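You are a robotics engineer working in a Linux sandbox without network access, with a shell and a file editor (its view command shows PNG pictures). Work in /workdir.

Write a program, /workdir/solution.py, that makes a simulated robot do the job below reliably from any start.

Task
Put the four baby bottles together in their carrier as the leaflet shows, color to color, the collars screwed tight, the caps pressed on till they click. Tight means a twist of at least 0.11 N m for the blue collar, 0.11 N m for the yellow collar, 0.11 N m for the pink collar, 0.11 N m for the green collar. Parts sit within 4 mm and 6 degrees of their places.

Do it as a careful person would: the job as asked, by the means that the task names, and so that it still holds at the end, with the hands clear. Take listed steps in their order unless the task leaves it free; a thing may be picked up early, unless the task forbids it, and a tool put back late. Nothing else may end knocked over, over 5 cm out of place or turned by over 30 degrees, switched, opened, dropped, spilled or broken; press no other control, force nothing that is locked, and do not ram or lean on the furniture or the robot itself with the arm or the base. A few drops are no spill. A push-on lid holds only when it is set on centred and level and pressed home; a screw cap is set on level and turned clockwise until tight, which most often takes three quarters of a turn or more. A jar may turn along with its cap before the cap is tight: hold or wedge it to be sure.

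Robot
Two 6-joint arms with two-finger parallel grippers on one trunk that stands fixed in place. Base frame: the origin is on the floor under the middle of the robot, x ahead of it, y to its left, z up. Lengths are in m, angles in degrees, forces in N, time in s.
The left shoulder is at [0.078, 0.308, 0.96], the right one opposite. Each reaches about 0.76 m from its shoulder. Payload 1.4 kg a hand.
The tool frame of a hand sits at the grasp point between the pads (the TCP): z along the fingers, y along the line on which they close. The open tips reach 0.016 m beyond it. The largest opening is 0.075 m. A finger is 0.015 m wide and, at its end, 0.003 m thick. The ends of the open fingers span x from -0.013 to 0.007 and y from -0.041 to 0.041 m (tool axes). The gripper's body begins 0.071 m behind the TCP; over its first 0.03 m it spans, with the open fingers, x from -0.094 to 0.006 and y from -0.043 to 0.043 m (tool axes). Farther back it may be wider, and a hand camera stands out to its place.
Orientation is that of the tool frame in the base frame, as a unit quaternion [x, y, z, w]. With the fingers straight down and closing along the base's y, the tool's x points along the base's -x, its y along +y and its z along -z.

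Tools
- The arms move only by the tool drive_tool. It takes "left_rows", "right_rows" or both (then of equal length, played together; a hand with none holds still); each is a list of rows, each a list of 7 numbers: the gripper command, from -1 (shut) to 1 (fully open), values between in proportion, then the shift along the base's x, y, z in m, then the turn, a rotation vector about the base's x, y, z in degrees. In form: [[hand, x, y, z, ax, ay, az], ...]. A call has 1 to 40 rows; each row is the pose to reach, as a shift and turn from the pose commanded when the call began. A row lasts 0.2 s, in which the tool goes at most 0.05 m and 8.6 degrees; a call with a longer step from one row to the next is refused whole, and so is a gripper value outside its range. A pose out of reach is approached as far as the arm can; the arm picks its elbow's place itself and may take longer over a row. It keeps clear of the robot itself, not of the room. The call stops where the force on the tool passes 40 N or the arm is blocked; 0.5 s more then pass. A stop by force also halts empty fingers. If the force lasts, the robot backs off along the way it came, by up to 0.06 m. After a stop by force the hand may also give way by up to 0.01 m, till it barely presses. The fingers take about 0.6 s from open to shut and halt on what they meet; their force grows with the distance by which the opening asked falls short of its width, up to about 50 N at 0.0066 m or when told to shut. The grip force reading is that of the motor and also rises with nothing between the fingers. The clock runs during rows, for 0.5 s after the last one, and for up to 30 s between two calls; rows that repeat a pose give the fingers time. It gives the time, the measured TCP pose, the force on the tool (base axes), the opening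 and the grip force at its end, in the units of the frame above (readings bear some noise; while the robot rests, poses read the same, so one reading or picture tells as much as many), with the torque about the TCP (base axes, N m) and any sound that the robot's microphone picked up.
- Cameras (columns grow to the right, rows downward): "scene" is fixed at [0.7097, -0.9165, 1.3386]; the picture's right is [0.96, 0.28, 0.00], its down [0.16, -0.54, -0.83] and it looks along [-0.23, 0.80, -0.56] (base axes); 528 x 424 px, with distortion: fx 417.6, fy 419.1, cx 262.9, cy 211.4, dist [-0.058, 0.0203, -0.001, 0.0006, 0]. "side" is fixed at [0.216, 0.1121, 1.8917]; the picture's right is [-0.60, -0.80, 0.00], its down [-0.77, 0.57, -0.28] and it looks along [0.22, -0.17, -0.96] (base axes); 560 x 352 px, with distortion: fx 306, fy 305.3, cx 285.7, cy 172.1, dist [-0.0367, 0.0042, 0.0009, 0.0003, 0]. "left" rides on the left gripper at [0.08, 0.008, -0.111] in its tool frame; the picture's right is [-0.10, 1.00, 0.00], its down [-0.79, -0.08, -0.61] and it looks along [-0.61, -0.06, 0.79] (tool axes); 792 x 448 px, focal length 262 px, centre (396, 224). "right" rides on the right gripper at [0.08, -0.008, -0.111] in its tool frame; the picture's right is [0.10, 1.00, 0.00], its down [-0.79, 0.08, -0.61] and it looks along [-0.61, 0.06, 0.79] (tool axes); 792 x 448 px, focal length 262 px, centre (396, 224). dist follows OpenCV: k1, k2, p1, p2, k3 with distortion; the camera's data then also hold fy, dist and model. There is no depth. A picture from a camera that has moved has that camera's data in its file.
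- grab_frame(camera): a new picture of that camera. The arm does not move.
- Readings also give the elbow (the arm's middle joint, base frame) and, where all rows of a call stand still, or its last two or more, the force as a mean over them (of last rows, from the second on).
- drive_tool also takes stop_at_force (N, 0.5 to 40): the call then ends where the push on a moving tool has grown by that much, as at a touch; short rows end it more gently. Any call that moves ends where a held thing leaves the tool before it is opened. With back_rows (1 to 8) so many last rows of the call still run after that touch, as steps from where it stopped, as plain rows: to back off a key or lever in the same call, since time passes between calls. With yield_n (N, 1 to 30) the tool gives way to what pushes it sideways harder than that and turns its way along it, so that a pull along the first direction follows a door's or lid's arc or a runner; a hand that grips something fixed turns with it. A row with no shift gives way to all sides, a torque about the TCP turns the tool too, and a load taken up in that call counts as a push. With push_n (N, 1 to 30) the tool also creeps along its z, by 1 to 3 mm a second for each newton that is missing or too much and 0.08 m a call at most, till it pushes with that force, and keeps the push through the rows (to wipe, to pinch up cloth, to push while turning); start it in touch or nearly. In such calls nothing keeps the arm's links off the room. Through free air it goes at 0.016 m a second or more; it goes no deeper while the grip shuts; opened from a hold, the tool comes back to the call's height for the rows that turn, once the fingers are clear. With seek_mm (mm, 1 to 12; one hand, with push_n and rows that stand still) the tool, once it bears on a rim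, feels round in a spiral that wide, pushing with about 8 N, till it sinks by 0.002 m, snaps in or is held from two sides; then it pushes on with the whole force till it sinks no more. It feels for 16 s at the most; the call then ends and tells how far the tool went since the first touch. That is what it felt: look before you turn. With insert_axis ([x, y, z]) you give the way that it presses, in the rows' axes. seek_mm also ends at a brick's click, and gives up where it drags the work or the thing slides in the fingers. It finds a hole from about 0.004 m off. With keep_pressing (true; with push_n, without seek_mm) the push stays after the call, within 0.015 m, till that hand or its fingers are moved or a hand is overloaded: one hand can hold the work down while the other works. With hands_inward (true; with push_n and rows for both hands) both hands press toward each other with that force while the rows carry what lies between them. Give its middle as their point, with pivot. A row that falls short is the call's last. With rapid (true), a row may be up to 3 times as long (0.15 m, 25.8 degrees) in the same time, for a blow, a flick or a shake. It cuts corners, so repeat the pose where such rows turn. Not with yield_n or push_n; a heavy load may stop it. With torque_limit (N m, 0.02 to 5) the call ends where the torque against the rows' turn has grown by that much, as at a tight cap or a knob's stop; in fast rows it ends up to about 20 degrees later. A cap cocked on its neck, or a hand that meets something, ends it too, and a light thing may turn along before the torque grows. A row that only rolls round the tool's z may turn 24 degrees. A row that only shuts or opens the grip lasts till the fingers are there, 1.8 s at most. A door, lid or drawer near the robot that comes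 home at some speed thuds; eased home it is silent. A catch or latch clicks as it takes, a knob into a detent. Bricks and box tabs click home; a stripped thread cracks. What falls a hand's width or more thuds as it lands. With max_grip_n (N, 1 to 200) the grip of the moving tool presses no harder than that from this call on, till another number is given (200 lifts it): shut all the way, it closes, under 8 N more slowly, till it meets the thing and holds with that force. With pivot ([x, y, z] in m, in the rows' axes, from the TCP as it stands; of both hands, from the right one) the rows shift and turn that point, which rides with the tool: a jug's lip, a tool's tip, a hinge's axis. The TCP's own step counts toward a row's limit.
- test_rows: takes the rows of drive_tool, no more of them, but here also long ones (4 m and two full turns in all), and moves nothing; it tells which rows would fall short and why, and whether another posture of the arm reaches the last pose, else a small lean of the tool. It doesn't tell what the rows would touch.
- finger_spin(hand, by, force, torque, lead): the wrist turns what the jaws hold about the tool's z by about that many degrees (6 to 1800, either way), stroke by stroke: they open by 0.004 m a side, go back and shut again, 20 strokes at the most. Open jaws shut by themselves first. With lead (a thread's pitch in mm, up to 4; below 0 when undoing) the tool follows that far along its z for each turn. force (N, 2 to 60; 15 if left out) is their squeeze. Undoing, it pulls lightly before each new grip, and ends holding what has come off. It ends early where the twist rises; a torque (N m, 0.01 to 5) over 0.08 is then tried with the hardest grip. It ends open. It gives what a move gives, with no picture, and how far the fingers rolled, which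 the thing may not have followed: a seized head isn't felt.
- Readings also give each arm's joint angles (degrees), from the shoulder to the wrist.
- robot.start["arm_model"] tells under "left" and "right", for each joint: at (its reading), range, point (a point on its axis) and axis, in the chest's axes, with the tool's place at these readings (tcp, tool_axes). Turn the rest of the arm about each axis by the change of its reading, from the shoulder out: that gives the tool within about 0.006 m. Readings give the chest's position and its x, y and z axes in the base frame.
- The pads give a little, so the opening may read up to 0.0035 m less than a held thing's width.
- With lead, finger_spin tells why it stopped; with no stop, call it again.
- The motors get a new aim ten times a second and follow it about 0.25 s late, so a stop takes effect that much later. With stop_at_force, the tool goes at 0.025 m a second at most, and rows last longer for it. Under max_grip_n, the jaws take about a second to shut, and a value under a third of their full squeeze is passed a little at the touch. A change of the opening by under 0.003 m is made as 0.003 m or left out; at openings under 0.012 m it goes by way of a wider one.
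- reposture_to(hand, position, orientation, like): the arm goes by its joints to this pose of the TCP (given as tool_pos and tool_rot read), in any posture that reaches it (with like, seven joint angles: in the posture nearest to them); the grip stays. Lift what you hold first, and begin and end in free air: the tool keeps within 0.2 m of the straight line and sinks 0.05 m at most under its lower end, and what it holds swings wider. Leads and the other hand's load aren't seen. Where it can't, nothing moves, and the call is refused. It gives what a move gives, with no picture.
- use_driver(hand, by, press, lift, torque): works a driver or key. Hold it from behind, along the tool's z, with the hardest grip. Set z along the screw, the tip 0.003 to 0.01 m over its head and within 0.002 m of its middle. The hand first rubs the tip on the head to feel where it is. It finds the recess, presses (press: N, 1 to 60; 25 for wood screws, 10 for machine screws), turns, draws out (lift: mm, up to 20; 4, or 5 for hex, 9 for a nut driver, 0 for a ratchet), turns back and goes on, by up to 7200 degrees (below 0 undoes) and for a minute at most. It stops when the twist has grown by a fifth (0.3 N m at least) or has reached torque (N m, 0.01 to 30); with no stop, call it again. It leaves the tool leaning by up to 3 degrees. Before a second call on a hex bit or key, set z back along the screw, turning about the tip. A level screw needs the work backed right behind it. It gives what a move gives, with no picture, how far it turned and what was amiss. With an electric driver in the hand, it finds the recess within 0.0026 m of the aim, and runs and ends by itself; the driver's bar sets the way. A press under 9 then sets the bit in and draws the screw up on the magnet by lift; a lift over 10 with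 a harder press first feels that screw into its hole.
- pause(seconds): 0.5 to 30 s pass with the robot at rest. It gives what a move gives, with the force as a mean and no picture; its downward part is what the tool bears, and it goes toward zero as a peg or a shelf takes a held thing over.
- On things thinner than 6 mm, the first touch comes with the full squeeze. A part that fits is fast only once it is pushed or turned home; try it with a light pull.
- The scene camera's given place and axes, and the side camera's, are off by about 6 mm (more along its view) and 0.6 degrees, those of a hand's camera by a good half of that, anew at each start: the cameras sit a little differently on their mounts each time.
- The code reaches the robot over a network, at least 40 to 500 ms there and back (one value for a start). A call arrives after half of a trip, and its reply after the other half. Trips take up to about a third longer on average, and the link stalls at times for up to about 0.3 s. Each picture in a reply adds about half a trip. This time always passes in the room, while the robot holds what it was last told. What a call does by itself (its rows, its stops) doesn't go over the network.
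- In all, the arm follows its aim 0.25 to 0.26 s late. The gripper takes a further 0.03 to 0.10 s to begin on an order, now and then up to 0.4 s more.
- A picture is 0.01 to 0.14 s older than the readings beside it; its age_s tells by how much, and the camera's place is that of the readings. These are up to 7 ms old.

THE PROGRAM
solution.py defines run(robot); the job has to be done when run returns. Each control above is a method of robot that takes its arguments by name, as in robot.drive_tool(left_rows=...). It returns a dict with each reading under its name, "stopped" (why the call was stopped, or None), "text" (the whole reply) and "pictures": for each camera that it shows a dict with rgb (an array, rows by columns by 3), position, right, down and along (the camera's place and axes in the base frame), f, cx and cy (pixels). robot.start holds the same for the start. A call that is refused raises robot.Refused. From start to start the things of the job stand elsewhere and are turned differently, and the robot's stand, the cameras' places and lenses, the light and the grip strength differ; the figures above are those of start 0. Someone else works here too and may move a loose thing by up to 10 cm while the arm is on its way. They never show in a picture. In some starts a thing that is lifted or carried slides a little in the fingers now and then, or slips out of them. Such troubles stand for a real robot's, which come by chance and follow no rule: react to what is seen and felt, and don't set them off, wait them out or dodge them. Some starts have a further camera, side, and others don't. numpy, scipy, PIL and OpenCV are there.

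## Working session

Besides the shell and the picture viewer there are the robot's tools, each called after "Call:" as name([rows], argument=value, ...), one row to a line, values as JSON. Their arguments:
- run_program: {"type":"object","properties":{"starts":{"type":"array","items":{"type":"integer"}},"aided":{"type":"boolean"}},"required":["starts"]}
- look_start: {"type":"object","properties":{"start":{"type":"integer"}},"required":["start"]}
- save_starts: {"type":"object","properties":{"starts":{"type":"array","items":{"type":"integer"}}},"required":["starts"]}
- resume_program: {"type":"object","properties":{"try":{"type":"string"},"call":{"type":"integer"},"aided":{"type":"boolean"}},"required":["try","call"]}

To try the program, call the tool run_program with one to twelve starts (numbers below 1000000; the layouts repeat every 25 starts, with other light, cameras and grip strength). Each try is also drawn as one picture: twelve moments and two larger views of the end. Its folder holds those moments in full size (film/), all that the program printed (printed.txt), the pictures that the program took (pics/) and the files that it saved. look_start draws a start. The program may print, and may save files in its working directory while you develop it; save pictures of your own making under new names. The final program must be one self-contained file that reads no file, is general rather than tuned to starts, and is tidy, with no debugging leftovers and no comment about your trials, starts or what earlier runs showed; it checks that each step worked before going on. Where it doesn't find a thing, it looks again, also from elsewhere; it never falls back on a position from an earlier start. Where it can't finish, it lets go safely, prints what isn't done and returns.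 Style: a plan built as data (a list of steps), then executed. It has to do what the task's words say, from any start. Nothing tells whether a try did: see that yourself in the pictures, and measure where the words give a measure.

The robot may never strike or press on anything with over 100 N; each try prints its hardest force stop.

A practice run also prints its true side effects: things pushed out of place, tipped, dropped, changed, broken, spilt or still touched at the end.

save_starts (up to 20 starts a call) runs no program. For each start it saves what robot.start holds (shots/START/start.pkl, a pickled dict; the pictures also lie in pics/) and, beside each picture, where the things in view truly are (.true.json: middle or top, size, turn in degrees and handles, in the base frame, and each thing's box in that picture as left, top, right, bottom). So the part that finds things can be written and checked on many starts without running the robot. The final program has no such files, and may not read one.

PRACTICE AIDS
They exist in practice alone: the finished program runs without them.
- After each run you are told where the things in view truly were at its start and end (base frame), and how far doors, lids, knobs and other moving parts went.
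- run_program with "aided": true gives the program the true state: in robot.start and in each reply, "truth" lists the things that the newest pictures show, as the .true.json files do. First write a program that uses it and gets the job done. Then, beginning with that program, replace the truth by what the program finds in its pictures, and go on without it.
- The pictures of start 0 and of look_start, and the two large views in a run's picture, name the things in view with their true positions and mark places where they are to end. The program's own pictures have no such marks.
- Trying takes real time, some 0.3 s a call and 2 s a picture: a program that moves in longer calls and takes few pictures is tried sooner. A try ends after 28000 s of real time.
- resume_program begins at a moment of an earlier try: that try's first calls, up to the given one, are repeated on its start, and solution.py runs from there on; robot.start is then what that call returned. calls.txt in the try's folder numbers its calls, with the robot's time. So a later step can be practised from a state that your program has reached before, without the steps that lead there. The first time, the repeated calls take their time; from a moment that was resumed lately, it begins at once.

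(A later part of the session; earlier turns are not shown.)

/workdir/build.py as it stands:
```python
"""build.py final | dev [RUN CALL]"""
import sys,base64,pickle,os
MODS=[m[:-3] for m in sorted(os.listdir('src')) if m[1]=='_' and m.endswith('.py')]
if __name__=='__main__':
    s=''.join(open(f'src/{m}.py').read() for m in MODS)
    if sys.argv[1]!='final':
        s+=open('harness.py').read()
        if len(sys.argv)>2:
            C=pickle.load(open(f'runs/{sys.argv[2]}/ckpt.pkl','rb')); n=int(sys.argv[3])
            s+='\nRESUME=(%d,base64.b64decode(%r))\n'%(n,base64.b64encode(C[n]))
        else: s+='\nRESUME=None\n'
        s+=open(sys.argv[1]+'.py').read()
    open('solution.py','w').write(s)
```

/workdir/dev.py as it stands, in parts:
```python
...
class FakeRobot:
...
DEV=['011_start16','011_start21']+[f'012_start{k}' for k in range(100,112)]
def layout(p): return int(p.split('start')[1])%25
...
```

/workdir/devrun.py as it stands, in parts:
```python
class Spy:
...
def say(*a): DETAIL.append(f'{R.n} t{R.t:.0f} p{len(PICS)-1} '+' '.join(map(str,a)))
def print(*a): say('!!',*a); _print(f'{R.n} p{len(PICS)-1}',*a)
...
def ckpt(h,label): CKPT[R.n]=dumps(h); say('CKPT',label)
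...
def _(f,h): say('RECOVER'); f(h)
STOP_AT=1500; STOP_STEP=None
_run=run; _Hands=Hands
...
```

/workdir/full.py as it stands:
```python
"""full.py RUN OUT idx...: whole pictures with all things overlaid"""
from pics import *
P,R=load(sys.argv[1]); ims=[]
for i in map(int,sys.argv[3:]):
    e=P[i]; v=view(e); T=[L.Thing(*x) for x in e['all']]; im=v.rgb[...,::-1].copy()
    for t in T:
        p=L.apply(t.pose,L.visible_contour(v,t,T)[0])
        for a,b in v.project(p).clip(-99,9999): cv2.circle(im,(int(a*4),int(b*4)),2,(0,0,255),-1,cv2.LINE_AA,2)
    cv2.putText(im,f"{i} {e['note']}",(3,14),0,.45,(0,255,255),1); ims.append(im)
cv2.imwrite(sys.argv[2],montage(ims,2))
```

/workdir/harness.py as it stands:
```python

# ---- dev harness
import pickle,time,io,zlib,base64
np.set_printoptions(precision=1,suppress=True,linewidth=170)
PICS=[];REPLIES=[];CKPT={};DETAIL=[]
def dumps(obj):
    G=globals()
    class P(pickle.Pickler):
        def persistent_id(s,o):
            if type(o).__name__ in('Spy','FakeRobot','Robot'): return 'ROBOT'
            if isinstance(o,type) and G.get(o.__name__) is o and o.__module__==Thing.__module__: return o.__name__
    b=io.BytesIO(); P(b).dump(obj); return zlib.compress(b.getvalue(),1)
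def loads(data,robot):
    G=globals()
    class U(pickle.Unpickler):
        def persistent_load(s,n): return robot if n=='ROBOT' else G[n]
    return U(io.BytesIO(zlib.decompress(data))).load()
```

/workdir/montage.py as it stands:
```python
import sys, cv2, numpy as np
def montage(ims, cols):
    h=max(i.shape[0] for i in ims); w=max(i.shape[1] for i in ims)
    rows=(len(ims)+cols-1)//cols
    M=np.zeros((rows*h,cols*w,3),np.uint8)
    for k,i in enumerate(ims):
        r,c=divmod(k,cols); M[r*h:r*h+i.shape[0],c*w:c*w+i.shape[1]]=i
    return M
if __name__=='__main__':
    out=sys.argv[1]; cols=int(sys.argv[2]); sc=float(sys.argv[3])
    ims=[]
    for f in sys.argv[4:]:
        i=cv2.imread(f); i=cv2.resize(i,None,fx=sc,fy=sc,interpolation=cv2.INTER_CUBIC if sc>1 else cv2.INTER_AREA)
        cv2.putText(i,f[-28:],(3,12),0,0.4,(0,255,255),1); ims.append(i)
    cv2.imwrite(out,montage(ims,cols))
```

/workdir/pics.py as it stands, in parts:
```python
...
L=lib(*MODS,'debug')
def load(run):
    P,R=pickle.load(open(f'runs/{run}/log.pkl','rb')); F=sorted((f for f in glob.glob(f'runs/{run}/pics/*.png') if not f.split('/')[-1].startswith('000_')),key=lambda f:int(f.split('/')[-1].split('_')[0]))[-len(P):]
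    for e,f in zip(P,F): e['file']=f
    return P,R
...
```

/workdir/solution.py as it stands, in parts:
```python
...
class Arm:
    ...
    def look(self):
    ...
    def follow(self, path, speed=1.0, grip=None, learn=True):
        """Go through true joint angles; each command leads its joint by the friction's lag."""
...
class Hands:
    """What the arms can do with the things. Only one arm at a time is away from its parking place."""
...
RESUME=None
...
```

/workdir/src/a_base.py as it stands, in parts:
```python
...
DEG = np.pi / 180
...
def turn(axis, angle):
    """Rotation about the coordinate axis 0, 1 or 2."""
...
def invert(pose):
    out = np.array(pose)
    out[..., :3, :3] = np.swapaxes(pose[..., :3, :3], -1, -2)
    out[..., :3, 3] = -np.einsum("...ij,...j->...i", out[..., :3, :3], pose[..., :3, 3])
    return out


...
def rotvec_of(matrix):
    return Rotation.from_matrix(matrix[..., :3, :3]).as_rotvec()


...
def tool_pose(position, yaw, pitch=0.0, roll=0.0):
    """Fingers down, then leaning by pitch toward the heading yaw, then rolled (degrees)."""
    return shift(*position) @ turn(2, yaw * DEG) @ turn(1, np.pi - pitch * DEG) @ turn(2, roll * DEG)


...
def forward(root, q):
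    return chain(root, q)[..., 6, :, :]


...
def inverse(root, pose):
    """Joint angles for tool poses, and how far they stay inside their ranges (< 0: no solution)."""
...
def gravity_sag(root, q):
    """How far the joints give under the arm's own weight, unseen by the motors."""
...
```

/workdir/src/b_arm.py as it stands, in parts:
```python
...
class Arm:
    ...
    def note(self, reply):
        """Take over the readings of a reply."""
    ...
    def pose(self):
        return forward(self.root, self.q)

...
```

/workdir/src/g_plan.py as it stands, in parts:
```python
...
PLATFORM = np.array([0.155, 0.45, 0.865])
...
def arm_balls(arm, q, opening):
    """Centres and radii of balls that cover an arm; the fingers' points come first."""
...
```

```bash
cd /workdir; cat > t33.py <<'E'
from pics import *
from lib import *
run='023_start111'
P,R=load(run)
np.set_printoptions(precision=2,suppress=True,linewidth=170)
exec(open('harness.py').read(),L.__dict__)
C=pickle.load(open(f'runs/{run}/ckpt.pkl','rb')); r=FakeRobot(111); H=L.loads(C[60],r); a=H.arms[0]
print(a.nominal_root[:3,3],a.root[:3,3],rotvec_of(a.root)/DEG, (a.mount-a.nominal_mount)[:3,3]*1e3)
for n,name,k,o in R:
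    if n in(76,93,95,96,98,145,146,148,207,209,211,212,214,216,218,220,282):
        ang=np.delete(o['left_joint angles'],2)-np.array([0,0,0,0,90,0]); q=ang*DEG*[-1,1,1,1,-1,-1]
        print(n,ang,(forward(a.nominal_root,q)[:3,3]-o['left_tool_pos'])*1e3,o['chest position'],o['left_elbow'],o['left_ft_force'],(forward(a.root,q+a.offset+gravity_sag(a.root,q))[:3,3]-o['left_tool_pos'])*1e3)
    if n==146: print(o['text']); print(np.array(k['left_rows'])*[1,1e3,1e3,1e3,1,1,1])
E
OMP_NUM_THREADS=1 python t33.py
```

```text
[0.1 0.3 1. ] [0.1 0.3 0.9] [ 0.2 -0.7  0.1] [-5.9 -1.9  5.2]
76 [  5.   12.8 109.5  52.8   0.9  -4. ] [0.  0.2 0.1] [0.0, -0.0001, 0.96] [0.1381, 0.2931, 1.2169] [-2.4, 1.3, 1.5] [-1.6  2.  -3.1]
93 [10.5 53.1 45.1 52.7  1.5  0.7] [ 0.3 -0.   0.4] [0.0, -0.0001, 0.96] [0.287, 0.258, 1.118] [-8.9, 1.5, -1.8] [ -1.8   6.8 -12.4]
95 [11.3 54.7 57.4 41.8  1.8  0.4] [-0.1 -0.3 -0.5] [0.0, -0.0001, 0.96] [0.291, 0.254, 1.1131] [5.2, -1.0, 0.5] [ -1.3   7.1 -12. ]
96 [10.7 53.4 59.2 39.   1.5  0.6] [0.1 0.5 0.3] [0.0, -0.0001, 0.96] [0.2879, 0.257, 1.1172] [3.0, -1.6, -0.7] [ -1.    7.5 -12.2]
98 [10.6 52.7 45.4 52.6  1.4  0.5] [-0.1 -0.3  0.2] [0.0, -0.0001, 0.96] [0.2861, 0.258, 1.12] [-7.3, 1.1, -1.3] [ -2.2   6.5 -12.7]
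145 [-31.6  -5.1 107.3  72.5   1.4 -18.7] [-0.4 -0.1 -0. ] [0.0, -0.0001, 0.96] [0.0569, 0.298, 1.2229] [1.5, -0.1, 0.6] [  0.9 -16.   -4.9]
146 [  3.4  69.   38.9  52.9 -22.7  70.8] [ 0.   0.1 -0.2] [0.0, -0.0001, 0.96] [0.326, 0.284, 1.055] [-6.9, 1.3, -2.2] [ 3.9  5.8 -8.8]
time_s: 289.1
left_tool_pos: [0.6268, 0.1635, 0.8322]
left_tool_rot: [-0.509, 0.822, -0.254, 0.013]
left_ft_force: [-6.9, 1.3, -2.2]
left_moment: [0.04, -0.09, -0.04]
left_gripper_width: 0.0354
left_grasp_force: 0.1
left_joint angles: [3.4, 69.0, 0.0, 38.9, 52.9, 67.3, 70.8]
left_elbow: [0.326, 0.284, 1.055]
right_tool_pos: [0.2518, -0.4242, 0.9846]
right_tool_rot: [0.144, 0.989, -0.006, 0.014]
right_ft_force: [-0.8, 0.6, -2.5]
right_moment: [0.01, -0.04, 0.03]
right_gripper_width: 0.0684
right_grasp_force: 0.2
right_joint angles: [-30.3, -1.9, 0.0, 105.1, 75.0, 89.9, -13.7]
right_elbow: [0.0699, -0.3061, 1.224]
left joints allow a turn about the tool's z of: [10.0, -40.0]
chest position: [0.0, -0.0001, 0.96]
chest axes: [[1.0, 0.0, 0.0], [0.0, 1.0, 0.0], [0.0, 0.0, 1.0]]
[[  -0.1   33.5   -3.    -4.6   -1.7   -1.4    2.6]
 [  -0.1   73.8  -10.5   -8.3   -3.8   -3.6    6.9]
 [  -0.1  112.9  -21.2  -14.    -6.1   -5.5   11. ]
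 [  -0.1  150.6  -35.   -21.5   -8.6   -7.    15. ]
 [  -0.1  186.7  -51.8  -30.6  -11.3   -8.1   18.9]
 [  -0.1  220.9  -71.3  -41.3  -14.1   -9.    22.7]
 [  -0.1  252.7  -93.6  -53.3  -17.    -9.3   26.4]
 [  -0.1  281.9 -118.3  -66.7  -20.1   -9.3   30.1]
 [  -0.1  308.2 -145.3  -81.4  -23.1   -8.9   33.7]
 [  -0.1  331.5 -174.2  -97.2  -26.2   -8.1   37.2]
 [  -0.1  351.3 -204.9 -114.2  -29.2   -6.8   40.8]
 [  -0.1  367.4 -237.1 -132.3  -32.2   -5.2   44.3]
 [  -0.1  377.5 -263.7 -147.5  -34.5   -3.5   47.1]
 [  -0.1  381.5 -277.1 -155.2  -35.6   -2.6   48.5]
 [  -0.1  381.5 -277.1 -155.2  -35.6   -2.6   48.5]]
148 [  3.3  69.3  37.6  54.8 -22.7  70.9] [0.1 0.  0.6] [0.0, -0.0001, 0.96] [0.3271, 0.2851, 1.0528] [-0.2, -0.4, -0.4] [ 3.9  5.6 -7.7]
207 [  4.7  65.   44.4  49.9 -20.4  73.4] [0.1 0.1 0.2] [0.0, -0.0001, 0.96] [0.3179, 0.2789, 1.071] [-9.5, 0.3, -0.2] [ 3.6  6.1 -9.5]
209 [  5.6  65.2  41.4  51.5 -15.4  71.8] [0.3 0.4 0.3] [0.0, -0.0001, 0.96] [0.3179, 0.2739, 1.071] [-12.0, 1.0, -1.1] [  2.8   6.8 -10.1]
211 [  5.9  68.4  46.6  43.9 -14.8  73.5] [-0.1  0.6 -0.9] [0.0, -0.0001, 0.96] [0.3239, 0.273, 1.0572] [1.5, 0.4, 0.6] [  3.2   7.2 -11.1]
212 [  5.7  69.1  47.6  40.8 -15.6  73.5] [-0.1 -0.1 -0.4] [0.0, -0.0001, 0.96] [0.3249, 0.2739, 1.0541] [4.6, -0.5, 1.5] [  3.6   6.6 -11.1]
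214 [  5.9  66.   39.6  51.9 -14.9  73.2] [-0.1 -0.4  0.1] [0.0, -0.0001, 0.96] [0.3202, 0.2729, 1.0669] [-3.4, 0.1, -1.3] [  2.5   6.1 -10.8]
216 [ 61.8  14.4 107.8 -15.3  15.4   6.6] [ 0.  -0.4 -0.1] [0.0, -0.0001, 0.96] [0.1, 0.225, 1.2159] [2.3, -2.2, 1.5] [ 17.1  14.  -33.7]
218 [ 22.1  68.8  43.6  47.7 -30.3  47.6] [-0.1 -0.  -0.1] [0.0, -0.0001, 0.96] [0.3069, 0.2002, 1.0551] [-5.8, 3.2, -1.0] [ 6.8 12.  -8.4]
220 [ 22.7  70.4  46.6  40.8 -29.3  47.7] [-0.1 -0.1  0.4] [0.0, -0.0001, 0.96] [0.3079, 0.1959, 1.0481] [1.0, 0.7, 1.4] [ 7.2 12.3 -8.9]
282 [ 14.2  64.   42.2  59.3  -0.7 -10. ] [ 0.1 -0.5 -0.3] [0.0, -0.0001, 0.96] [0.3091, 0.2371, 1.076] [-10.7, 3.1, -0.2] [-1.1  8.2 -6.6]
```

```bash
cd /workdir
cat > t33.py <<'E'
from pics import *
from lib import *
exec(open('harness.py').read(),L.__dict__)
np.set_printoptions(precision=1,suppress=True,linewidth=170)
for run in('023_start111','023_start102'):
  C=pickle.load(open(f'runs/{run}/ckpt.pkl','rb')); H=L.loads(C[60],FakeRobot(111))
  for a in H.arms: print(run,a.name,a.nominal_root[:3,3]*1e3,(a.root-a.nominal_root)[:3,3]*1e3,rotvec_of(a.root)/DEG,a.offset/DEG)
for p in DEV:
  W=L.loads(open(f'runs/{p}/world.pkl','rb').read(),FakeRobot(layout(p)))
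  print(p,*[f'{(a.root-a.nominal_root)[:3,3]*1e3} {a.offset/DEG}' for a in W.arms])
m=FakeRobot(111).start['arm_model']['left']; print({k:np.round(np.array(v,float),3).tolist() for k,v in m.items()})
E
OMP_NUM_THREADS=1 python t33.py; cat runs/023_start111/printed.txt | head -5; ls runs/023_start111/film; cat exp9.py | head -40
```

```text
023_start111 left [ 60. 300. 960.] [ 24.5   1.3 -13. ] [ 0.2 -0.7  0.1] [ 0.4 -1.  -0.6  6.5  1.1 -1.6]
023_start111 right [  60. -300.  960.] [ 8.2  1.7 -8.6] [-0.2 -0.9  0. ] [ 0.1 -0.7 -0.7  2.8  0.5 -1.2]
023_start102 left [ 60. 300. 960.] [17.8  2.3 -7.2] [-0.2 -1.  -0.1] [-0.2  0.  -0.8  4.9 -0.3 -2.4]
023_start102 right [  60. -300.  960.] [ 6.1 -1.8 -4.1] [ 0.1 -0.7 -0.1] [-0.1 -0.4 -0.5  1.6 -0.7  2.1]
011_start16 [-4.6 -0.9 -1.5] [-0.4 -0.  -0.8 -0.5 -2.  -1.8] [-10.4   0.4  -1.1] [-0.2  0.2 -1.  -1.8 -0.8 -0.9]
011_start21 [-32.9  -0.4  -0.5] [ 0.2 -0.5 -0.9 -7.1  0.5 -0.3] [ 3.9  1.5 -1.4] [ 0.4  0.1 -0.1  0.7  2.   1. ]
012_start100 [ 1.1 -1.   3.3] [-0.   0.7 -0.  -0.4 -0.2  0.4] [0.2 0.2 3.2] [-0.   0.   0.1 -0.8 -0.7 -1.9]
012_start101 [-7.6  0.3  0.4] [-0.2  0.3 -0.5 -1.8 -0.6  0. ] [-6.1  3.9  0.4] [ 0.2 -0.1 -0.6 -1.2  1.6 -1.5]
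012_start102 [17.8  2.4 -7.2] [-0.3 -0.  -0.8  4.9 -0.4 -2.6] [ 5.9 -1.4 -4.4] [-0.2 -0.4 -0.6  1.7 -0.7  1.9]
012_start103 [16.2  4.2 -3.8] [ 0.2 -0.1 -0.5  3.9  1.4 -2.1] [-6.6  4.1 -0.1] [ 0.4 -0.1  0.  -1.9  2.1 -1.9]
012_start104 [-3.1  0.4 -2.6] [ 0.2 -0.4 -0.4 -0.5  1.   0.1] [ 25.5   4.1 -10. ] [-0.2 -0.3 -0.6  6.6  0.  -2.9]
012_start105 [ 6.7  3.4 -3.2] [ 0.4  0.  -0.6  1.8  1.6 -3.1] [-14.4   0.8  -1.5] [-0.1 -0.4 -0.5 -3.   0.2  1.7]
012_start106 [ 4.1 -1.6 -0.1] [-0.1 -0.1 -0.4  1.  -1.   0. ] [10.8  2.1 -1.3] [-0.1  0.3 -0.   2.  -0.4 -2.6]
012_start107 [ 4.9  4.4 -0.2] [ 0.1  0.2 -0.4  1.1  0.5 -4.8] [6.  4.1 0.2] [-0.   0.3 -0.2  1.1  0.4 -3.2]
012_start108 [ 6.4  3.  -1.5] [ 0.5  0.1 -0.5  1.5  2.8  0.9] [-5.6  1.   0.2] [ 0.   0.  -0.3 -1.4  0.3 -0.7]
012_start109 [-0.1 -0.1 -2.5] [ 0.2 -0.4 -0.5  0.1  0.6  0.1] [-5.9  0.8 -2.5] [ 0.1 -0.2 -0.6 -1.   0.9  1.3]
012_start110 [-9.6 -0.6  0.5] [ 0.2  0.4 -0.5 -2.1  0.6  0.8] [-10.1  -1.9  -1.5] [-0.4 -0.1 -1.3 -1.3 -1.4  1.5]
012_start111 [ 24.2   1.5 -12.7] [ 0.4 -0.9 -0.7  6.5  1.  -1.7] [ 8.1  1.2 -7.5] [ 0.1 -0.6 -0.6  2.6  0.5 -1.1]
{'at': [-22.47, 6.92, 0.0, 102.22, 71.51, 90.21, -22.53], 'range': [[-148.0, 173.0], [-88.0, 118.0], [0.0, 0.0], [2.0, 175.0], [-88.0, 88.0], [2.0, 178.0], [-118.0, 118.0]], 'point': [[0.06, 0.3, -0.041], [0.078, 0.308, 0.0], [0.078, 0.308, 0.0], [0.108, 0.32, 0.262], [0.34, 0.416, 0.238], [0.376, 0.431, 0.164], [0.339, 0.415, 0.129]], 'axis': [[0.0, 0.0, -1.0], [-0.382, 0.924, 0.0], [0.0, 0.0, 0.0], [-0.382, 0.924, 0.0], [-0.382, 0.924, 0.0], [0.924, 0.382, -0.011], [0.012, 0.001, 1.0]], 'slides': [0.0, 0.0, 0.0, 0.0, 0.0, 0.0, 0.0], 'tcp': [0.293, 0.415, -0.001], 'tool_axes': [[-1.0, 0.001, 0.012], [0.001, 1.0, -0.001], [-0.012, -0.001, -1.0]]}
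147 p52 put the tube (blue): the teal tube is not where it was
208 p81 put the tube (yellow): the teal tube lies a little differently
217 p84 put the tube (pink): the pink bottle is not where it was
283 p114 put the tube (green): a straight move leaves the arm's reach
292 p117 put the tube (blue): the blue bottle is not where it was
00_0s.png
01_41s.png
02_80s.png
03_155s.png
04_218s.png
05_305s.png
06_377s.png
07_525s.png
08_737s.png
09_911s.png
10_1068s.png
11_1208s.png
SIDE=np.zeros(3)
K=np.array([80,80,80,10,10,10.])
def thrust(a,q,F):
    p,ax=joint_lines(a.root,q); t=forward(a.root,q)[...,:3,3]
    return (np.cross(ax,t[...,None,:]-p)@(-UP+SIDE))*np.asarray(F)[...,None]
def play(a,poses,F,lead=True,grips=None):
    q=a.solve(np.array(poses))[0]; tau=thrust(a,q,np.broadcast_to(F,len(q)))
    st=np.clip(np.diff(q,axis=0,prepend=q[:1])/(.08*DEG),-1,1); st[0]=st[min(1,len(st)-1)]; st[-1]=st[max(-2,-len(st))]
    c=q-a.offset-gravity_sag(a.root,q)+a.lag[:,0]+st*a.lag[:,1]*lead+tau*(1/K+JOINT_FLEX)
    a.send(c,grips); y=a.reply; d=(a.command-a.reading-a.lag[:,0])*K
    p,ax=joint_lines(a.root,a.q); J=np.c_[np.cross(ax,a.pose[:3,3]-p),ax]; a.est=-np.linalg.solve(J,d-st[-1]*a.lag[:,1]*K)
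def run(robot):
    r,A,S=setup(robot); Lf,a=A; th=a.load
    try:
        def see(l):
            y=a.reply; shot(a,l); T={t['name']:t for t in r.truth}; c=T['blue bottle cap']
            print(r.n,l,a.pose[:3,3]*1e3,'F',a.force,'w %.1f'%(a.opening*1e3),'cap',c['centre'],c['foot_top_z'],c['tilt'])
        P=a.pose; play(a,[P],0,grips=.7); see('open'); a.load=None
        cap=get(S,'cap','blue'); cap.pose=get(S,'bottle','blue').pose@shift(0,0,.125); top=apply(cap.pose,np.array([0,0,.05]))
        T=tool_pose(top,43,10)@shift(0,0,-.0165); a.slide(nudged(P,UP*.05),.4); a.slide(nudged(T,UP*.008),.4); a.send([a.command],.008/FULL_OPEN*2-1); see('over'); checkpoint(r,S,'over')
        a.slide(T,.1); see('touch')
        for F in(4,8,12,16,20,24,28):
            play(a,[T]*3,F); see(f'F{F}')
            if 'click' in a.reply['text']: break
        play(a,[T]*4,[F*.6,F*.3,0,0]); a.slide(nudged(T,UP*.02),.3); see('up'); checkpoint(r,S,'pressed')
        car=get(S,'carrier'); w=apply(car.pose,np.array([-.041,0,0])); a.slide(tool_pose(w+[0,0,.21],45,15),.5,grip=1)
    finally: flush()
```

```bash
cd /workdir; sed -n '/^STOP_AT/,$p' devrun.py > /dev/null; python - <<'E'
s=open('devrun.py').read()
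i=s.index('STOP_AT=1500')
s=s[:i]+'''STOP_AT=1500; STOP_STEP=None; EXPERIMENT=None
_run=run; _init=Hands.__init__
def run(robot):
    global R,H
    R=Spy(robot,RESUME[0] if RESUME else 0)
    def init(h,r):
        global H
        H=h
        if RESUME: h.__dict__.update(loads(RESUME[1],R).__dict__); Hands.get_ready=lambda s:None
        else: _init(h,r)
    Hands.__init__=init
    try: EXPERIMENT(Hands(R)) if EXPERIMENT else _run(R)
    except KeyboardInterrupt: pass
    finally:
        _print(f'calls {R.n} t{R.t:.0f} cpu {time.process_time():.0f}')
        pickle.dump((PICS,REPLIES),open('log.pkl','wb')); pickle.dump(CKPT,open('ckpt.pkl','wb')); open('detail.txt','w').write('\\n'.join(DETAIL)+'\\n')
'''
open('devrun.py','w').write(s)
open('build.py','w').write('''"""build.py final | dev[:EXPFILE] [RUN CALL] [NAME=VALUE...]"""
import sys,base64,pickle,os
MODS=[m[:-3] for m in sorted(os.listdir('src')) if m[1]=='_' and m.endswith('.py')]
if __name__=='__main__':
    s=''.join(open(f'src/{m}.py').read() for m in MODS)
    args=[a for a in sys.argv[1:] if '=' not in a]
    if args[0]!='final':
        s+=open('harness.py').read()
        if len(args)>1:
            C=pickle.load(open(f'runs/{args[1]}/ckpt.pkl','rb')); n=int(args[2])
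            s+='\\nRESUME=(%d,base64.b64decode(%r))\\n'%(n,base64.b64encode(C[n]))
        else: s+='\\nRESUME=None\\n'
        s+=open('devrun.py').read()
        if ':' in args[0]: s+=open(args[0].split(':')[1]+'.py').read()
        s+=''.join(a+'\\n' for a in sys.argv[1:] if '=' in a)
    open('solution.py','w').write(s)
''')
E
cat > exp10.py <<'E'
def EXPERIMENT(h):
    a=h.arms[0]; W=h.world
    def at(bend):
        q=np.array([-10,0,bend+13.8,0,0,0])*DEG
        for t in np.arange(0,90,.25)*DEG:
            q[1]=t; q[3]=172*DEG-t-q[2]
            if forward(a.root,q)[2,3]<.925: break
        return q
    a.follow([at(80)])
    for bend in(80,65,55,48,42,37,32,27,24):
        a.follow([at(bend)],.5); a.look(); say(bend,a.reading/DEG)
    R.grab_frame(camera='scene'); PICS.append(None)
    for bend in(25,31,37,43):
        a.follow([a.parked]); a.follow([at(bend)]); a.look(); say(bend,a.reading/DEG)
        if bend==25: R.grab_frame(camera='scene'); PICS.append(None)
        R.pause(seconds=2); a.look()
E
python build.py dev:exp10 023_start111 60
```

```text
(no output)
```

Call:
resume_program(try="023_start111", call=60, aided=true)

```text
start 111: the program ran to its end; ended at 156 s after 41 calls; force stops 0; side effects: none; picture: runs/024_start111/film.png
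truly, at the start (base frame, m): bottle carrier middle [0.486, -0.023, 0.758], turned 0.0 degrees; blue baby bottle middle [0.354, 0.284, 0.808], turned 31.0 degrees; vent tube middle [0.385, 0.093, 0.756], turned -130.0 degrees; bottle nipple middle [0.31, -0.321, 0.77], turned -2.0 degrees; yellow baby bottle middle [0.609, 0.206, 0.808], turned 81.0 degrees; vent tube middle [0.519, 0.095, 0.757], turned 120.0 degrees; bottle nipple middle [0.435, -0.341, 0.77], turned 167.0 degrees; pink baby bottle middle [0.477, 0.303, 0.808], turned -9.0 degrees; vent tube middle [0.524, 0.21, 0.761], turned 63.0 degrees; bottle nipple middle [0.503, -0.33, 0.77], turned 91.0 degrees; green baby bottle middle [0.38, 0.187, 0.808], turned -39.0 degrees; vent tube middle [0.615, 0.111, 0.758], turned 161.0 degrees; bottle nipple middle [0.602, -0.203, 0.761], turned 87.0 degrees; blue collar middle [0.505, -0.412, 0.758], turned 91.0 degrees; blue bottle cap middle [0.426, -0.495, 0.774], turned 91.0 degrees; yellow collar middle [0.345, -0.415, 0.758], turned 91.0 degrees
truly, at the end (base frame, m): bottle carrier middle [0.486, -0.023, 0.758], turned 0.0 degrees; blue baby bottle middle [0.354, 0.284, 0.808], turned 31.0 degrees; vent tube middle [0.385, 0.093, 0.756], turned -130.0 degrees; bottle nipple middle [0.31, -0.321, 0.77], turned -2.0 degrees; yellow baby bottle middle [0.609, 0.206, 0.808], turned 81.0 degrees; vent tube middle [0.519, 0.095, 0.757], turned 120.0 degrees; bottle nipple middle [0.435, -0.341, 0.77], turned 167.0 degrees; pink baby bottle middle [0.477, 0.303, 0.808], turned -9.0 degrees; vent tube middle [0.524, 0.21, 0.761], turned 63.0 degrees; bottle nipple middle [0.503, -0.33, 0.77], turned 91.0 degrees; green baby bottle middle [0.38, 0.187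, 0.808], turned -39.0 degrees; vent tube middle [0.615, 0.111, 0.758], turned 161.0 degrees; bottle nipple middle [0.602, -0.203, 0.761], turned 87.0 degrees; blue collar middle [0.505, -0.412, 0.758], turned 91.0 degrees; blue bottle cap middle [0.426, -0.495, 0.774], turned 91.0 degrees; yellow collar middle [0.345, -0.415, 0.758], turned 91.0 degrees
calls 101 t156 cpu 1
```

```bash
cd /workdir; cat runs/024_start111/detail.txt; ls runs/024_start111/pics | tr '\n' ' '; python - <<'E'
s=open('t32.py').read().replace("run='023_start111'\nP,R=load(run)","""run='023_start111'
P,R=pickle.load(open('runs/024_start111/log.pkl','rb')); P=[e for e in P if e]; F=sorted(f for f in glob.glob('runs/024_start111/pics/*left.png') if '/000_' not in f)[-len(P):]
for e,f in zip(P,F): e['file']=f""")
open('t34.py','w').write(s)
E
OMP_NUM_THREADS=1 python t34.py $(seq 0 16)
```

```text
63 t100 p0 80 [-10.3  18.4  94.1  54.1  -1.    2. ]
65 t102 p1 65 [-10.2  29.1  78.4  58.2  -0.8   1.6]
67 t104 p2 55 [-10.4  35.6  68.6  61.5  -1.    1.4]
69 t106 p3 48 [-10.5  39.7  61.4  64.8  -1.    2.1]
71 t108 p4 42 [-10.5  43.   56.   66.6  -1.1   1.7]
73 t110 p5 37 [-10.3  45.5  51.7  68.1  -1.1   1.7]
75 t112 p6 32 [-10.4  48.4  46.5  70.4  -1.1   1.6]
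77 t113 p7 27 [-10.4  52.2  39.8  74.1  -1.    1.6]
79 t115 p8 24 [-10.5  53.6  37.1  74.1  -1.1   1.6]
83 t122 p10 25 [-10.5  52.2  40.8  73.2  -0.8   1.5]
89 t133 p13 31 [-10.4  50.7  45.4  70.   -0.8   1.6]
94 t143 p15 37 [-10.9  46.5  49.7  69.1  -1.    1. ]
99 t152 p17 43 [-10.2  43.2  55.3  66.9  -0.9   1.8]
079_left.json 079_left.png 081_left.json 081_left.png 084_left.json 084_left.png 086_left.json 086_left.png 088_left.json 088_left.png 091_left.json 091_left.png 093_left.json 093_left.png 095_left.json 095_left.png 097_left.json 097_left.png 099_scene.json 099_scene.png 103_left.json 103_left.png 104_scene.json 104_scene.png 106_left.json 106_left.png 110_left.json 110_left.png 112_left.json 112_left.png 116_left.json 116_left.png 118_left.json 118_left.png 122_left.json 122_left.png 124_left.json 124_left.png left [ 0.4 -1.  -0.6  6.5  1.1 -1.6]
right [ 0.1 -0.7 -0.7  2.8  0.5 -1.2]
0 left s0.59 q [-10.4  19.   94.7  54.2  -1.    2. ] dq [-0.3  0.5 -0.8  0.8 -0.4 -0.3] dcam [ 0.7 -1.6  1.8] [0.4 0.4 0. ] F [-0.8, -1.2, -0.4] [-0.04, -0.04, 0.05]
1 left s0.56 q [-10.3  29.8  79.1  58.3  -0.7   1.7] dq [-0.2  0.4 -0.9  0.8 -0.5 -0.1] dcam [ 0.7 -1.1  1.9] [ 0.5  0.2 -0. ] F [-5.9, 0.3, -1.5] [0.05, -0.04, -0.03]
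2 left s0.56 q [-10.3  36.3  69.2  61.5  -0.9   1.4] dq [ 0.   0.4 -0.7  0.6 -0.3  0.1] dcam [0.6 0.4 1. ] [0.3 0.2 0. ] F [-3.5, 2.0, -1.3] [0.0, -0.01, 0.02]
3 left s0.56 q [-10.4  40.4  62.   64.8  -0.9   2. ] dq [-0.   0.3 -0.5  0.5 -0.3 -0. ] dcam [0.1 0.1 0.7] [0.4 0.3 0. ] F [-5.3, 0.9, -2.5] [-0.07, -0.01, -0.01]
4 left s0.55 q [-10.4  43.7  56.7  66.7  -1.    1.7] dq [ 0.   0.3 -0.4  0.4 -0.3  0.1] dcam [ 0.3  0.4 -0. ] [ 0.4  0.2 -0. ] F [-5.8, 0.3, -1.2] [-0.04, -0.05, -0.01]
5 left s0.55 q [-10.3  46.3  52.4  68.2  -1.    1.7] dq [-0.1  0.4 -0.3  0.3 -0.3  0.1] dcam [ 0.3 -0.  -0.8] [ 0.4  0.3 -0.2] F [-6.6, 1.6, -2.1] [-0.06, -0.05, -0.04]
6 left s0.55 q [-10.3  49.1  47.2  70.5  -1.    1.6] dq [-0.1 -0.9  1.9 -0.8 -0.4 -0. ] dcam [-2.4 -0.  -1. ] [ 0.4  0.1 -0.1] F [-6.4, 1.1, -2.3] [0.0, -0.06, -0.05]
7 left s0.55 q [-10.3  53.   40.5  74.2  -0.9   1.6] dq [-0.1 -1.7  4.  -2.  -0.3  0.1] dcam [-3.7  0.6 -3.2] [ 0.4  0.2 -0.1] F [-8.1, 0.9, -2.0] [-0.03, -0.05, -0.02]
8 left s0.53 q [-10.4  54.3  37.7  74.2  -1.    1.7] dq [ 0.1 -1.3  3.5 -1.4 -0.1  0.1] dcam [-3.4  1.5 -3.2] [ 0.3  0.7 -0. ] F [-7.4, 2.1, -1.5] [-0.04, -0.11, -0.02]
9 left s0.53 q [-10.4  52.9  41.5  73.3  -0.8   1.5] dq [-0.1 -1.8  5.1 -1.6 -0.4 -0. ] dcam [-6.9  1.2 -4.8] [0.7 1.5 0. ] F [-9.3, 1.0, -2.9] [0.03, -0.05, -0.02]
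10 left s0.55 q [-10.4  53.2  41.1  73.5  -0.8   1.5] dq [-0.  -1.7  3.9 -1.9 -0.3  0.1] dcam [-3.8  0.9 -2.7] [ 0.4  0.2 -0.1] F [-7.8, 1.3, -2.7] [0.0, -0.06, -0.05]
11 left s0.54 q [-10.2  51.5  46.   70.2  -0.8   1.6] dq [-0.1 -0.9  2.1 -1.1 -0.4  0. ] dcam [-2.2  0.5 -2. ] [ 0.4  0.1 -0. ] F [-9.3, 2.3, -3.3] [-0.01, -0.08, 0.0]
12 left s0.55 q [-10.3  51.5  46.   70.2  -0.8   1.6] dq [-0.1 -0.8  2.  -1.  -0.4  0. ] dcam [-2.1  0.5 -2.1] [ 0.4  0.1 -0. ] F [-7.4, 2.2, -2.2] [0.02, -0.06, -0.01]
13 left s0.55 q [-10.8  47.2  50.4  69.3  -1.    1. ] dq [-0.1 -0.3  0.7 -0.3 -0.4  0. ] dcam [-1.   0.3 -0.8] [0.4 0.1 0. ] F [-8.3, 0.7, -2.4] [-0.01, -0.04, 0.0]
14 left s0.55 q [-10.9  47.2  50.3  69.3  -1.    1. ] dq [-0.  -0.4  0.9 -0.4 -0.4  0. ] dcam [-1.2  0.6 -0.8] [0.4 0.1 0. ] F [-6.2, 2.0, -0.6] [0.01, -0.04, 0.0]
15 left s0.55 q [-10.1  44.   55.9  67.1  -0.9   1.8] dq [-0.  -0.   0.2 -0.  -0.3  0.1] dcam [-0.3  0.5 -0.3] [ 0.3  0.1 -0.1] F [-2.9, 1.3, -1.7] [0.01, -0.03, -0.04]
16 left s0.55 q [-10.1  44.   55.8  67.1  -0.9   1.8] dq [-0.   0.1 -0.   0.1 -0.3  0.1] dcam [-0.1  0.5 -0.2] [ 0.3  0.1 -0.1] F [-4.9, 1.0, -1.5] [-0.01, -0.05, -0.02]
```

```bash
cd /workdir
cat > t35.py <<'E'
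from pics import *
from lib import *
exec(open('harness.py').read(),L.__dict__)
np.set_printoptions(precision=1,suppress=True,linewidth=170)
run='023_start102'; P,R=load(run)
C=pickle.load(open(f'runs/{run}/ckpt.pkl','rb')); H=L.loads(C[127],FakeRobot(102)); a=H.arms[0]
for n,name,k,o in R:
    if n in(128,130,190,192,252,254,314,316,317):
        a.note(o); pts,rad=arm_balls(a,a.q,a.opening); d=np.linalg.norm(np.maximum(np.abs(pts)-PLATFORM,0),axis=1)-rad; d[-4:]=1; j=np.argsort(d)[:3]
        print(n,a.reading/DEG,a.pose[:3,3]*1e3,o['left_tool_pos'],d[j]*1e3,pts[j[0]]*1e3,rad[j]*1e3,[l for l in o['text'].split('\n') if 'reach' in l])
E
OMP_NUM_THREADS=1 python t35.py; grep -l test_rows *.py; grep -h -i "robot's body\|other arm\|meet" -r runs/*/printed.txt runs/*/calls.txt | cut -c1-250 | head
```

```text
128 [ -1.5 -32.1 134.   58.9   0.9   4.4] [225.8 297.9 943.3] [0.2293, 0.2963, 0.9504] [90.9 91.1 92.8] [222.6 277.3 925.8] [0. 0. 0.] []
130 [ -1.2 -31.1 136.   56.1   0.7   5.3] [229.7 299.7 932.5] [0.2327, 0.2983, 0.9395] [87.  87.2 89. ] [226.3 279.3 914.9] [0. 0. 0.] ["left hand out of reach, approached as far as the arm can: row 2 (row 2: the arm would meet the robot's body; short by 0.015 m and 0.0 degrees)"]
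190 [ -2.1 -23.7 130.2  61.    1.    4.2] [231.1 295.6 940.8] [0.2345, 0.2939, 0.9453] [91.6 91.7 94.3] [225.2 267.9 923.8] [0. 0. 0.] []
192 [ -1.7 -22.2 136.9  53.9   0.2   4.5] [229.9 299.4 908.2] [0.2323, 0.2979, 0.9124] [74.1 74.3 75.5] [224.4 279.3 891. ] [0. 0. 0.] ["left hand out of reach, approached as far as the arm can: row 4 (row 4: the arm would meet the robot's body; short by 0.011 m and 0.0 degrees)"]
252 [ -1.8 -23.7 130.1  61.3   1.3   4.4] [230.9 295.7 941.5] [0.2343, 0.2942, 0.9459] [92.  92.2 94.2] [225.2 270.8 924.6] [0. 0. 0.] []
254 [ -1.8 -22.1 136.5  54.4   0.3   4.7] [229.8 298.8 909.5] [0.2322, 0.2973, 0.9136] [74.3 74.5 75.8] [224.1 278.8 892.3] [0. 0. 0.] ["left hand out of reach, approached as far as the arm can: row 4 (row 4: the arm would meet the robot's body; short by 0.01 m and 0.0 degrees)"]
314 [ -2.4 -15.7 126.1  65.5   0.6   3.7] [230.  295.6 940.5] [0.2323, 0.2938, 0.9421] [89.3 89.4 91.7] [221.9 269.6 924.2] [0. 0. 0.] []
316 [ -2.  -11.6 137.4  50.7   0.1   4.5] [231.  298.5 880.2] [0.2317, 0.297, 0.8816] [68.1 68.2 68.3] [223.1 278.6 863.7] [0. 0. 0.] []
317 [ -2.1 -10.7 138.6  48.6   0.2   4.3] [231.6 297.8 872.4] [0.2321, 0.2963, 0.8738] [68.7 68.7 68.7] [223.7 276.8 861.4] [0. 0. 0.] []
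```

View /workdir/runs/024_start111/pics/104_scene.png

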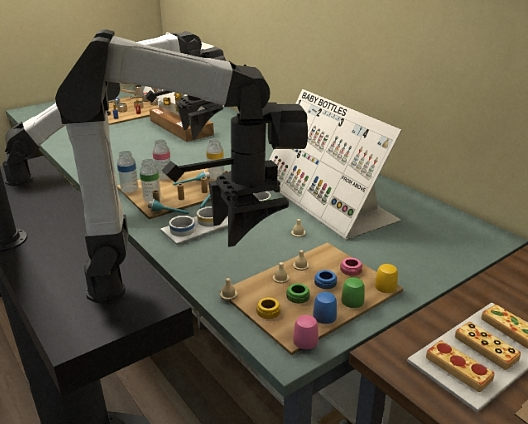

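```bash
cd /workdir; cat > exp11.py <<'E'
def EXPERIMENT(h):
    rng=np.random.default_rng(0); out=[]
    for a in h.arms: a.follow([a.parked])
    a=h.arms[0]; base=forward(a.nominal_root,a.command); n=0
    while n<330:
        mode=n%3; head=rng.uniform(-80,40) if mode<2 else rng.uniform(-85,-50)
        u=np.array([np.cos(head*DEG),np.sin(head*DEG),0]); z=rng.uniform(.77,1.0) if mode else rng.uniform(.77,.9)
        r0,r1=((.36,.08),(.36,.08),(.4,.72))[mode]
        lean=rng.uniform(-25,50) if mode<2 else rng.uniform(20,80); roll=rng.uniform(-110,110) if mode!=1 else rng.normal(0,25); side=rng.normal(0,10)
        P=np.array([tool_pose(np.r_[a.nominal_root[:2,3],z]+u*r,head,lean)@turn(0,side*DEG)@turn(2,roll*DEG) for r in np.linspace(r0,r1,36)])
        q,room=inverse(a.nominal_root,P); ok=np.logical_and.accumulate(room>.5*DEG)
        if ok.sum()<12: continue
        P=P[ok]; n+=1
        rows=np.c_[np.full(len(P),.2),P[:,:3,3]-base[:3,3],rotvec_of(P@invert(base))/DEG]
        try: o=R.r.test_rows(left_rows=rows.tolist()); out.append((mode,q[ok],o['text']))
        except R.Refused as e: out.append((mode,q[ok],'REFUSED '+str(e)))
    pickle.dump((out,h.arms[1].reading),open('probe.pkl','wb'))
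E
python build.py dev:exp11
```

```text
(no output)
```

Call:
run_program(starts=[100], aided=true)

```text
start 100: the program ran to its end; ended at 47 s after 332 calls; force stops 0; side effects: none; picture: runs/025_start100/film.png
truly, at the start (base frame, m): bottle carrier middle [0.528, 0.027, 0.758], turned 11.0 degrees; blue baby bottle middle [0.401, 0.335, 0.808], turned -90.0 degrees; vent tube middle [0.465, 0.266, 0.761], turned 4.0 degrees; bottle nipple middle [0.377, -0.288, 0.77], turned 158.0 degrees; yellow baby bottle middle [0.758, 0.158, 0.767], turned 90.0 degrees; vent tube middle [0.582, 0.162, 0.757], turned 162.0 degrees; bottle nipple middle [0.452, -0.312, 0.77], turned -179.0 degrees; pink baby bottle middle [0.52, 0.466, 0.767], turned 179.0 degrees; vent tube middle [0.424, 0.177, 0.759], turned -161.0 degrees; bottle nipple middle [0.53, -0.257, 0.77], turned 77.0 degrees; green baby bottle middle [0.537, 0.277, 0.808], turned -91.0 degrees; vent tube middle [0.357, 0.256, 0.756], turned -156.0 degrees; bottle nipple middle [0.644, -0.176, 0.761], turned 90.0 degrees; blue collar middle [0.557, -0.343, 0.758], turned -174.0 degrees; blue bottle cap middle [0.479, -0.451, 0.774], turned 92.0 degrees; yellow collar middle [0.396, -0.372, 0.758], turned 92.0 degrees
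truly, at the end (base frame, m): bottle carrier middle [0.528, 0.027, 0.758], turned 11.0 degrees; blue baby bottle middle [0.401, 0.335, 0.808], turned -90.0 degrees; vent tube middle [0.465, 0.266, 0.761], turned 4.0 degrees; bottle nipple middle [0.377, -0.288, 0.77], turned 158.0 degrees; yellow baby bottle middle [0.758, 0.158, 0.767], turned 90.0 degrees; vent tube middle [0.582, 0.162, 0.757], turned 162.0 degrees; bottle nipple middle [0.452, -0.312, 0.77], turned -179.0 degrees; pink baby bottle middle [0.52, 0.466, 0.767], turned 179.0 degrees; vent tube middle [0.424, 0.177, 0.759], turned -161.0 degrees; bottle nipple middle [0.53, -0.257, 0.77], turned 77.0 degrees; green baby bottle middle [0.537, 0.277, 0.808], turned -91.0 degrees; vent tube middle [0.357, 0.256, 0.756], turned -156.0 degrees; bottle nipple middle [0.644, -0.176, 0.761], turned 90.0 degrees; blue collar middle [0.557, -0.343, 0.758], turned -174.0 degrees; blue bottle cap middle [0.479, -0.451, 0.774], turned 92.0 degrees; yellow collar middle [0.396, -0.372, 0.758], turned 92.0 degrees
calls 2 t3 cpu 2
```

```bash
cd /workdir; python - <<'E'
import pickle,collections,re
out,qr=pickle.load(open('runs/025_start100/probe.pkl','rb'))
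for m,q,t in out[:7]: print(m,len(q),t[:500]); print()
print(collections.Counter(x for m,q,t in out for x in set(re.findall(r'row \d+: ([^;]*);',t))))
E
```

```text
0 36 left hand would fall short: row 28, 29, 30, 31, 32, 33, 34, 35, 36 (row 28: the arm would meet the robot's body; short by 0.006 m and 0.0 degrees; no clear posture reaches the last pose from here)

1 36 left hand would fall short: row 22, 23, 24, 25, 26, 27, 28, 29, 30, 31, 32, 33, 34, 35, 36 (row 22: the arm would meet the robot's body; short by 0.011 m and 0.0 degrees; no clear posture reaches the last pose from here)

2 30 every row is in reach

0 27 left hand would fall short: row 1, 2, 3, 4, 5, 6, 7, 8, 9, 10, 11, 12, 13, 14, 15, 16, 17, 18, 19, 20, 21, 22, 23, 24, 25, 26, 27 (row 1: the arm would meet the robot's body; short by 0.329 m and 82.0 degrees; no clear posture reaches the last pose from here)

1 33 left hand would fall short: row 23, 24, 25, 26, 27, 28, 29, 30, 31, 32, 33 (row 23: the arm would meet the robot's body; short by 0.011 m and 0.0 degrees; no clear posture reaches the last pose from here; it does with the tool turned by [-2.0, 11.0, -10.0] degrees about the base axes)

2 23 every row is in reach

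0 14 left hand would fall short: row 7, 8, 9, 10, 11, 12, 13, 14 (row 7: the arm would meet the robot's body; short by 0.004 m and 0.0 degrees; no clear posture reaches the last pose from here; it does with the tool turned by [25.0, 16.0, -4.0] degrees about the base axes)

Counter({"the arm would meet the robot's body": 239, 'the arm would meet the other arm': 7, 'joint 6 at its end (1 is at the shoulder)': 6, 'joint 4 at its end (1 is at the shoulder)': 1})
```

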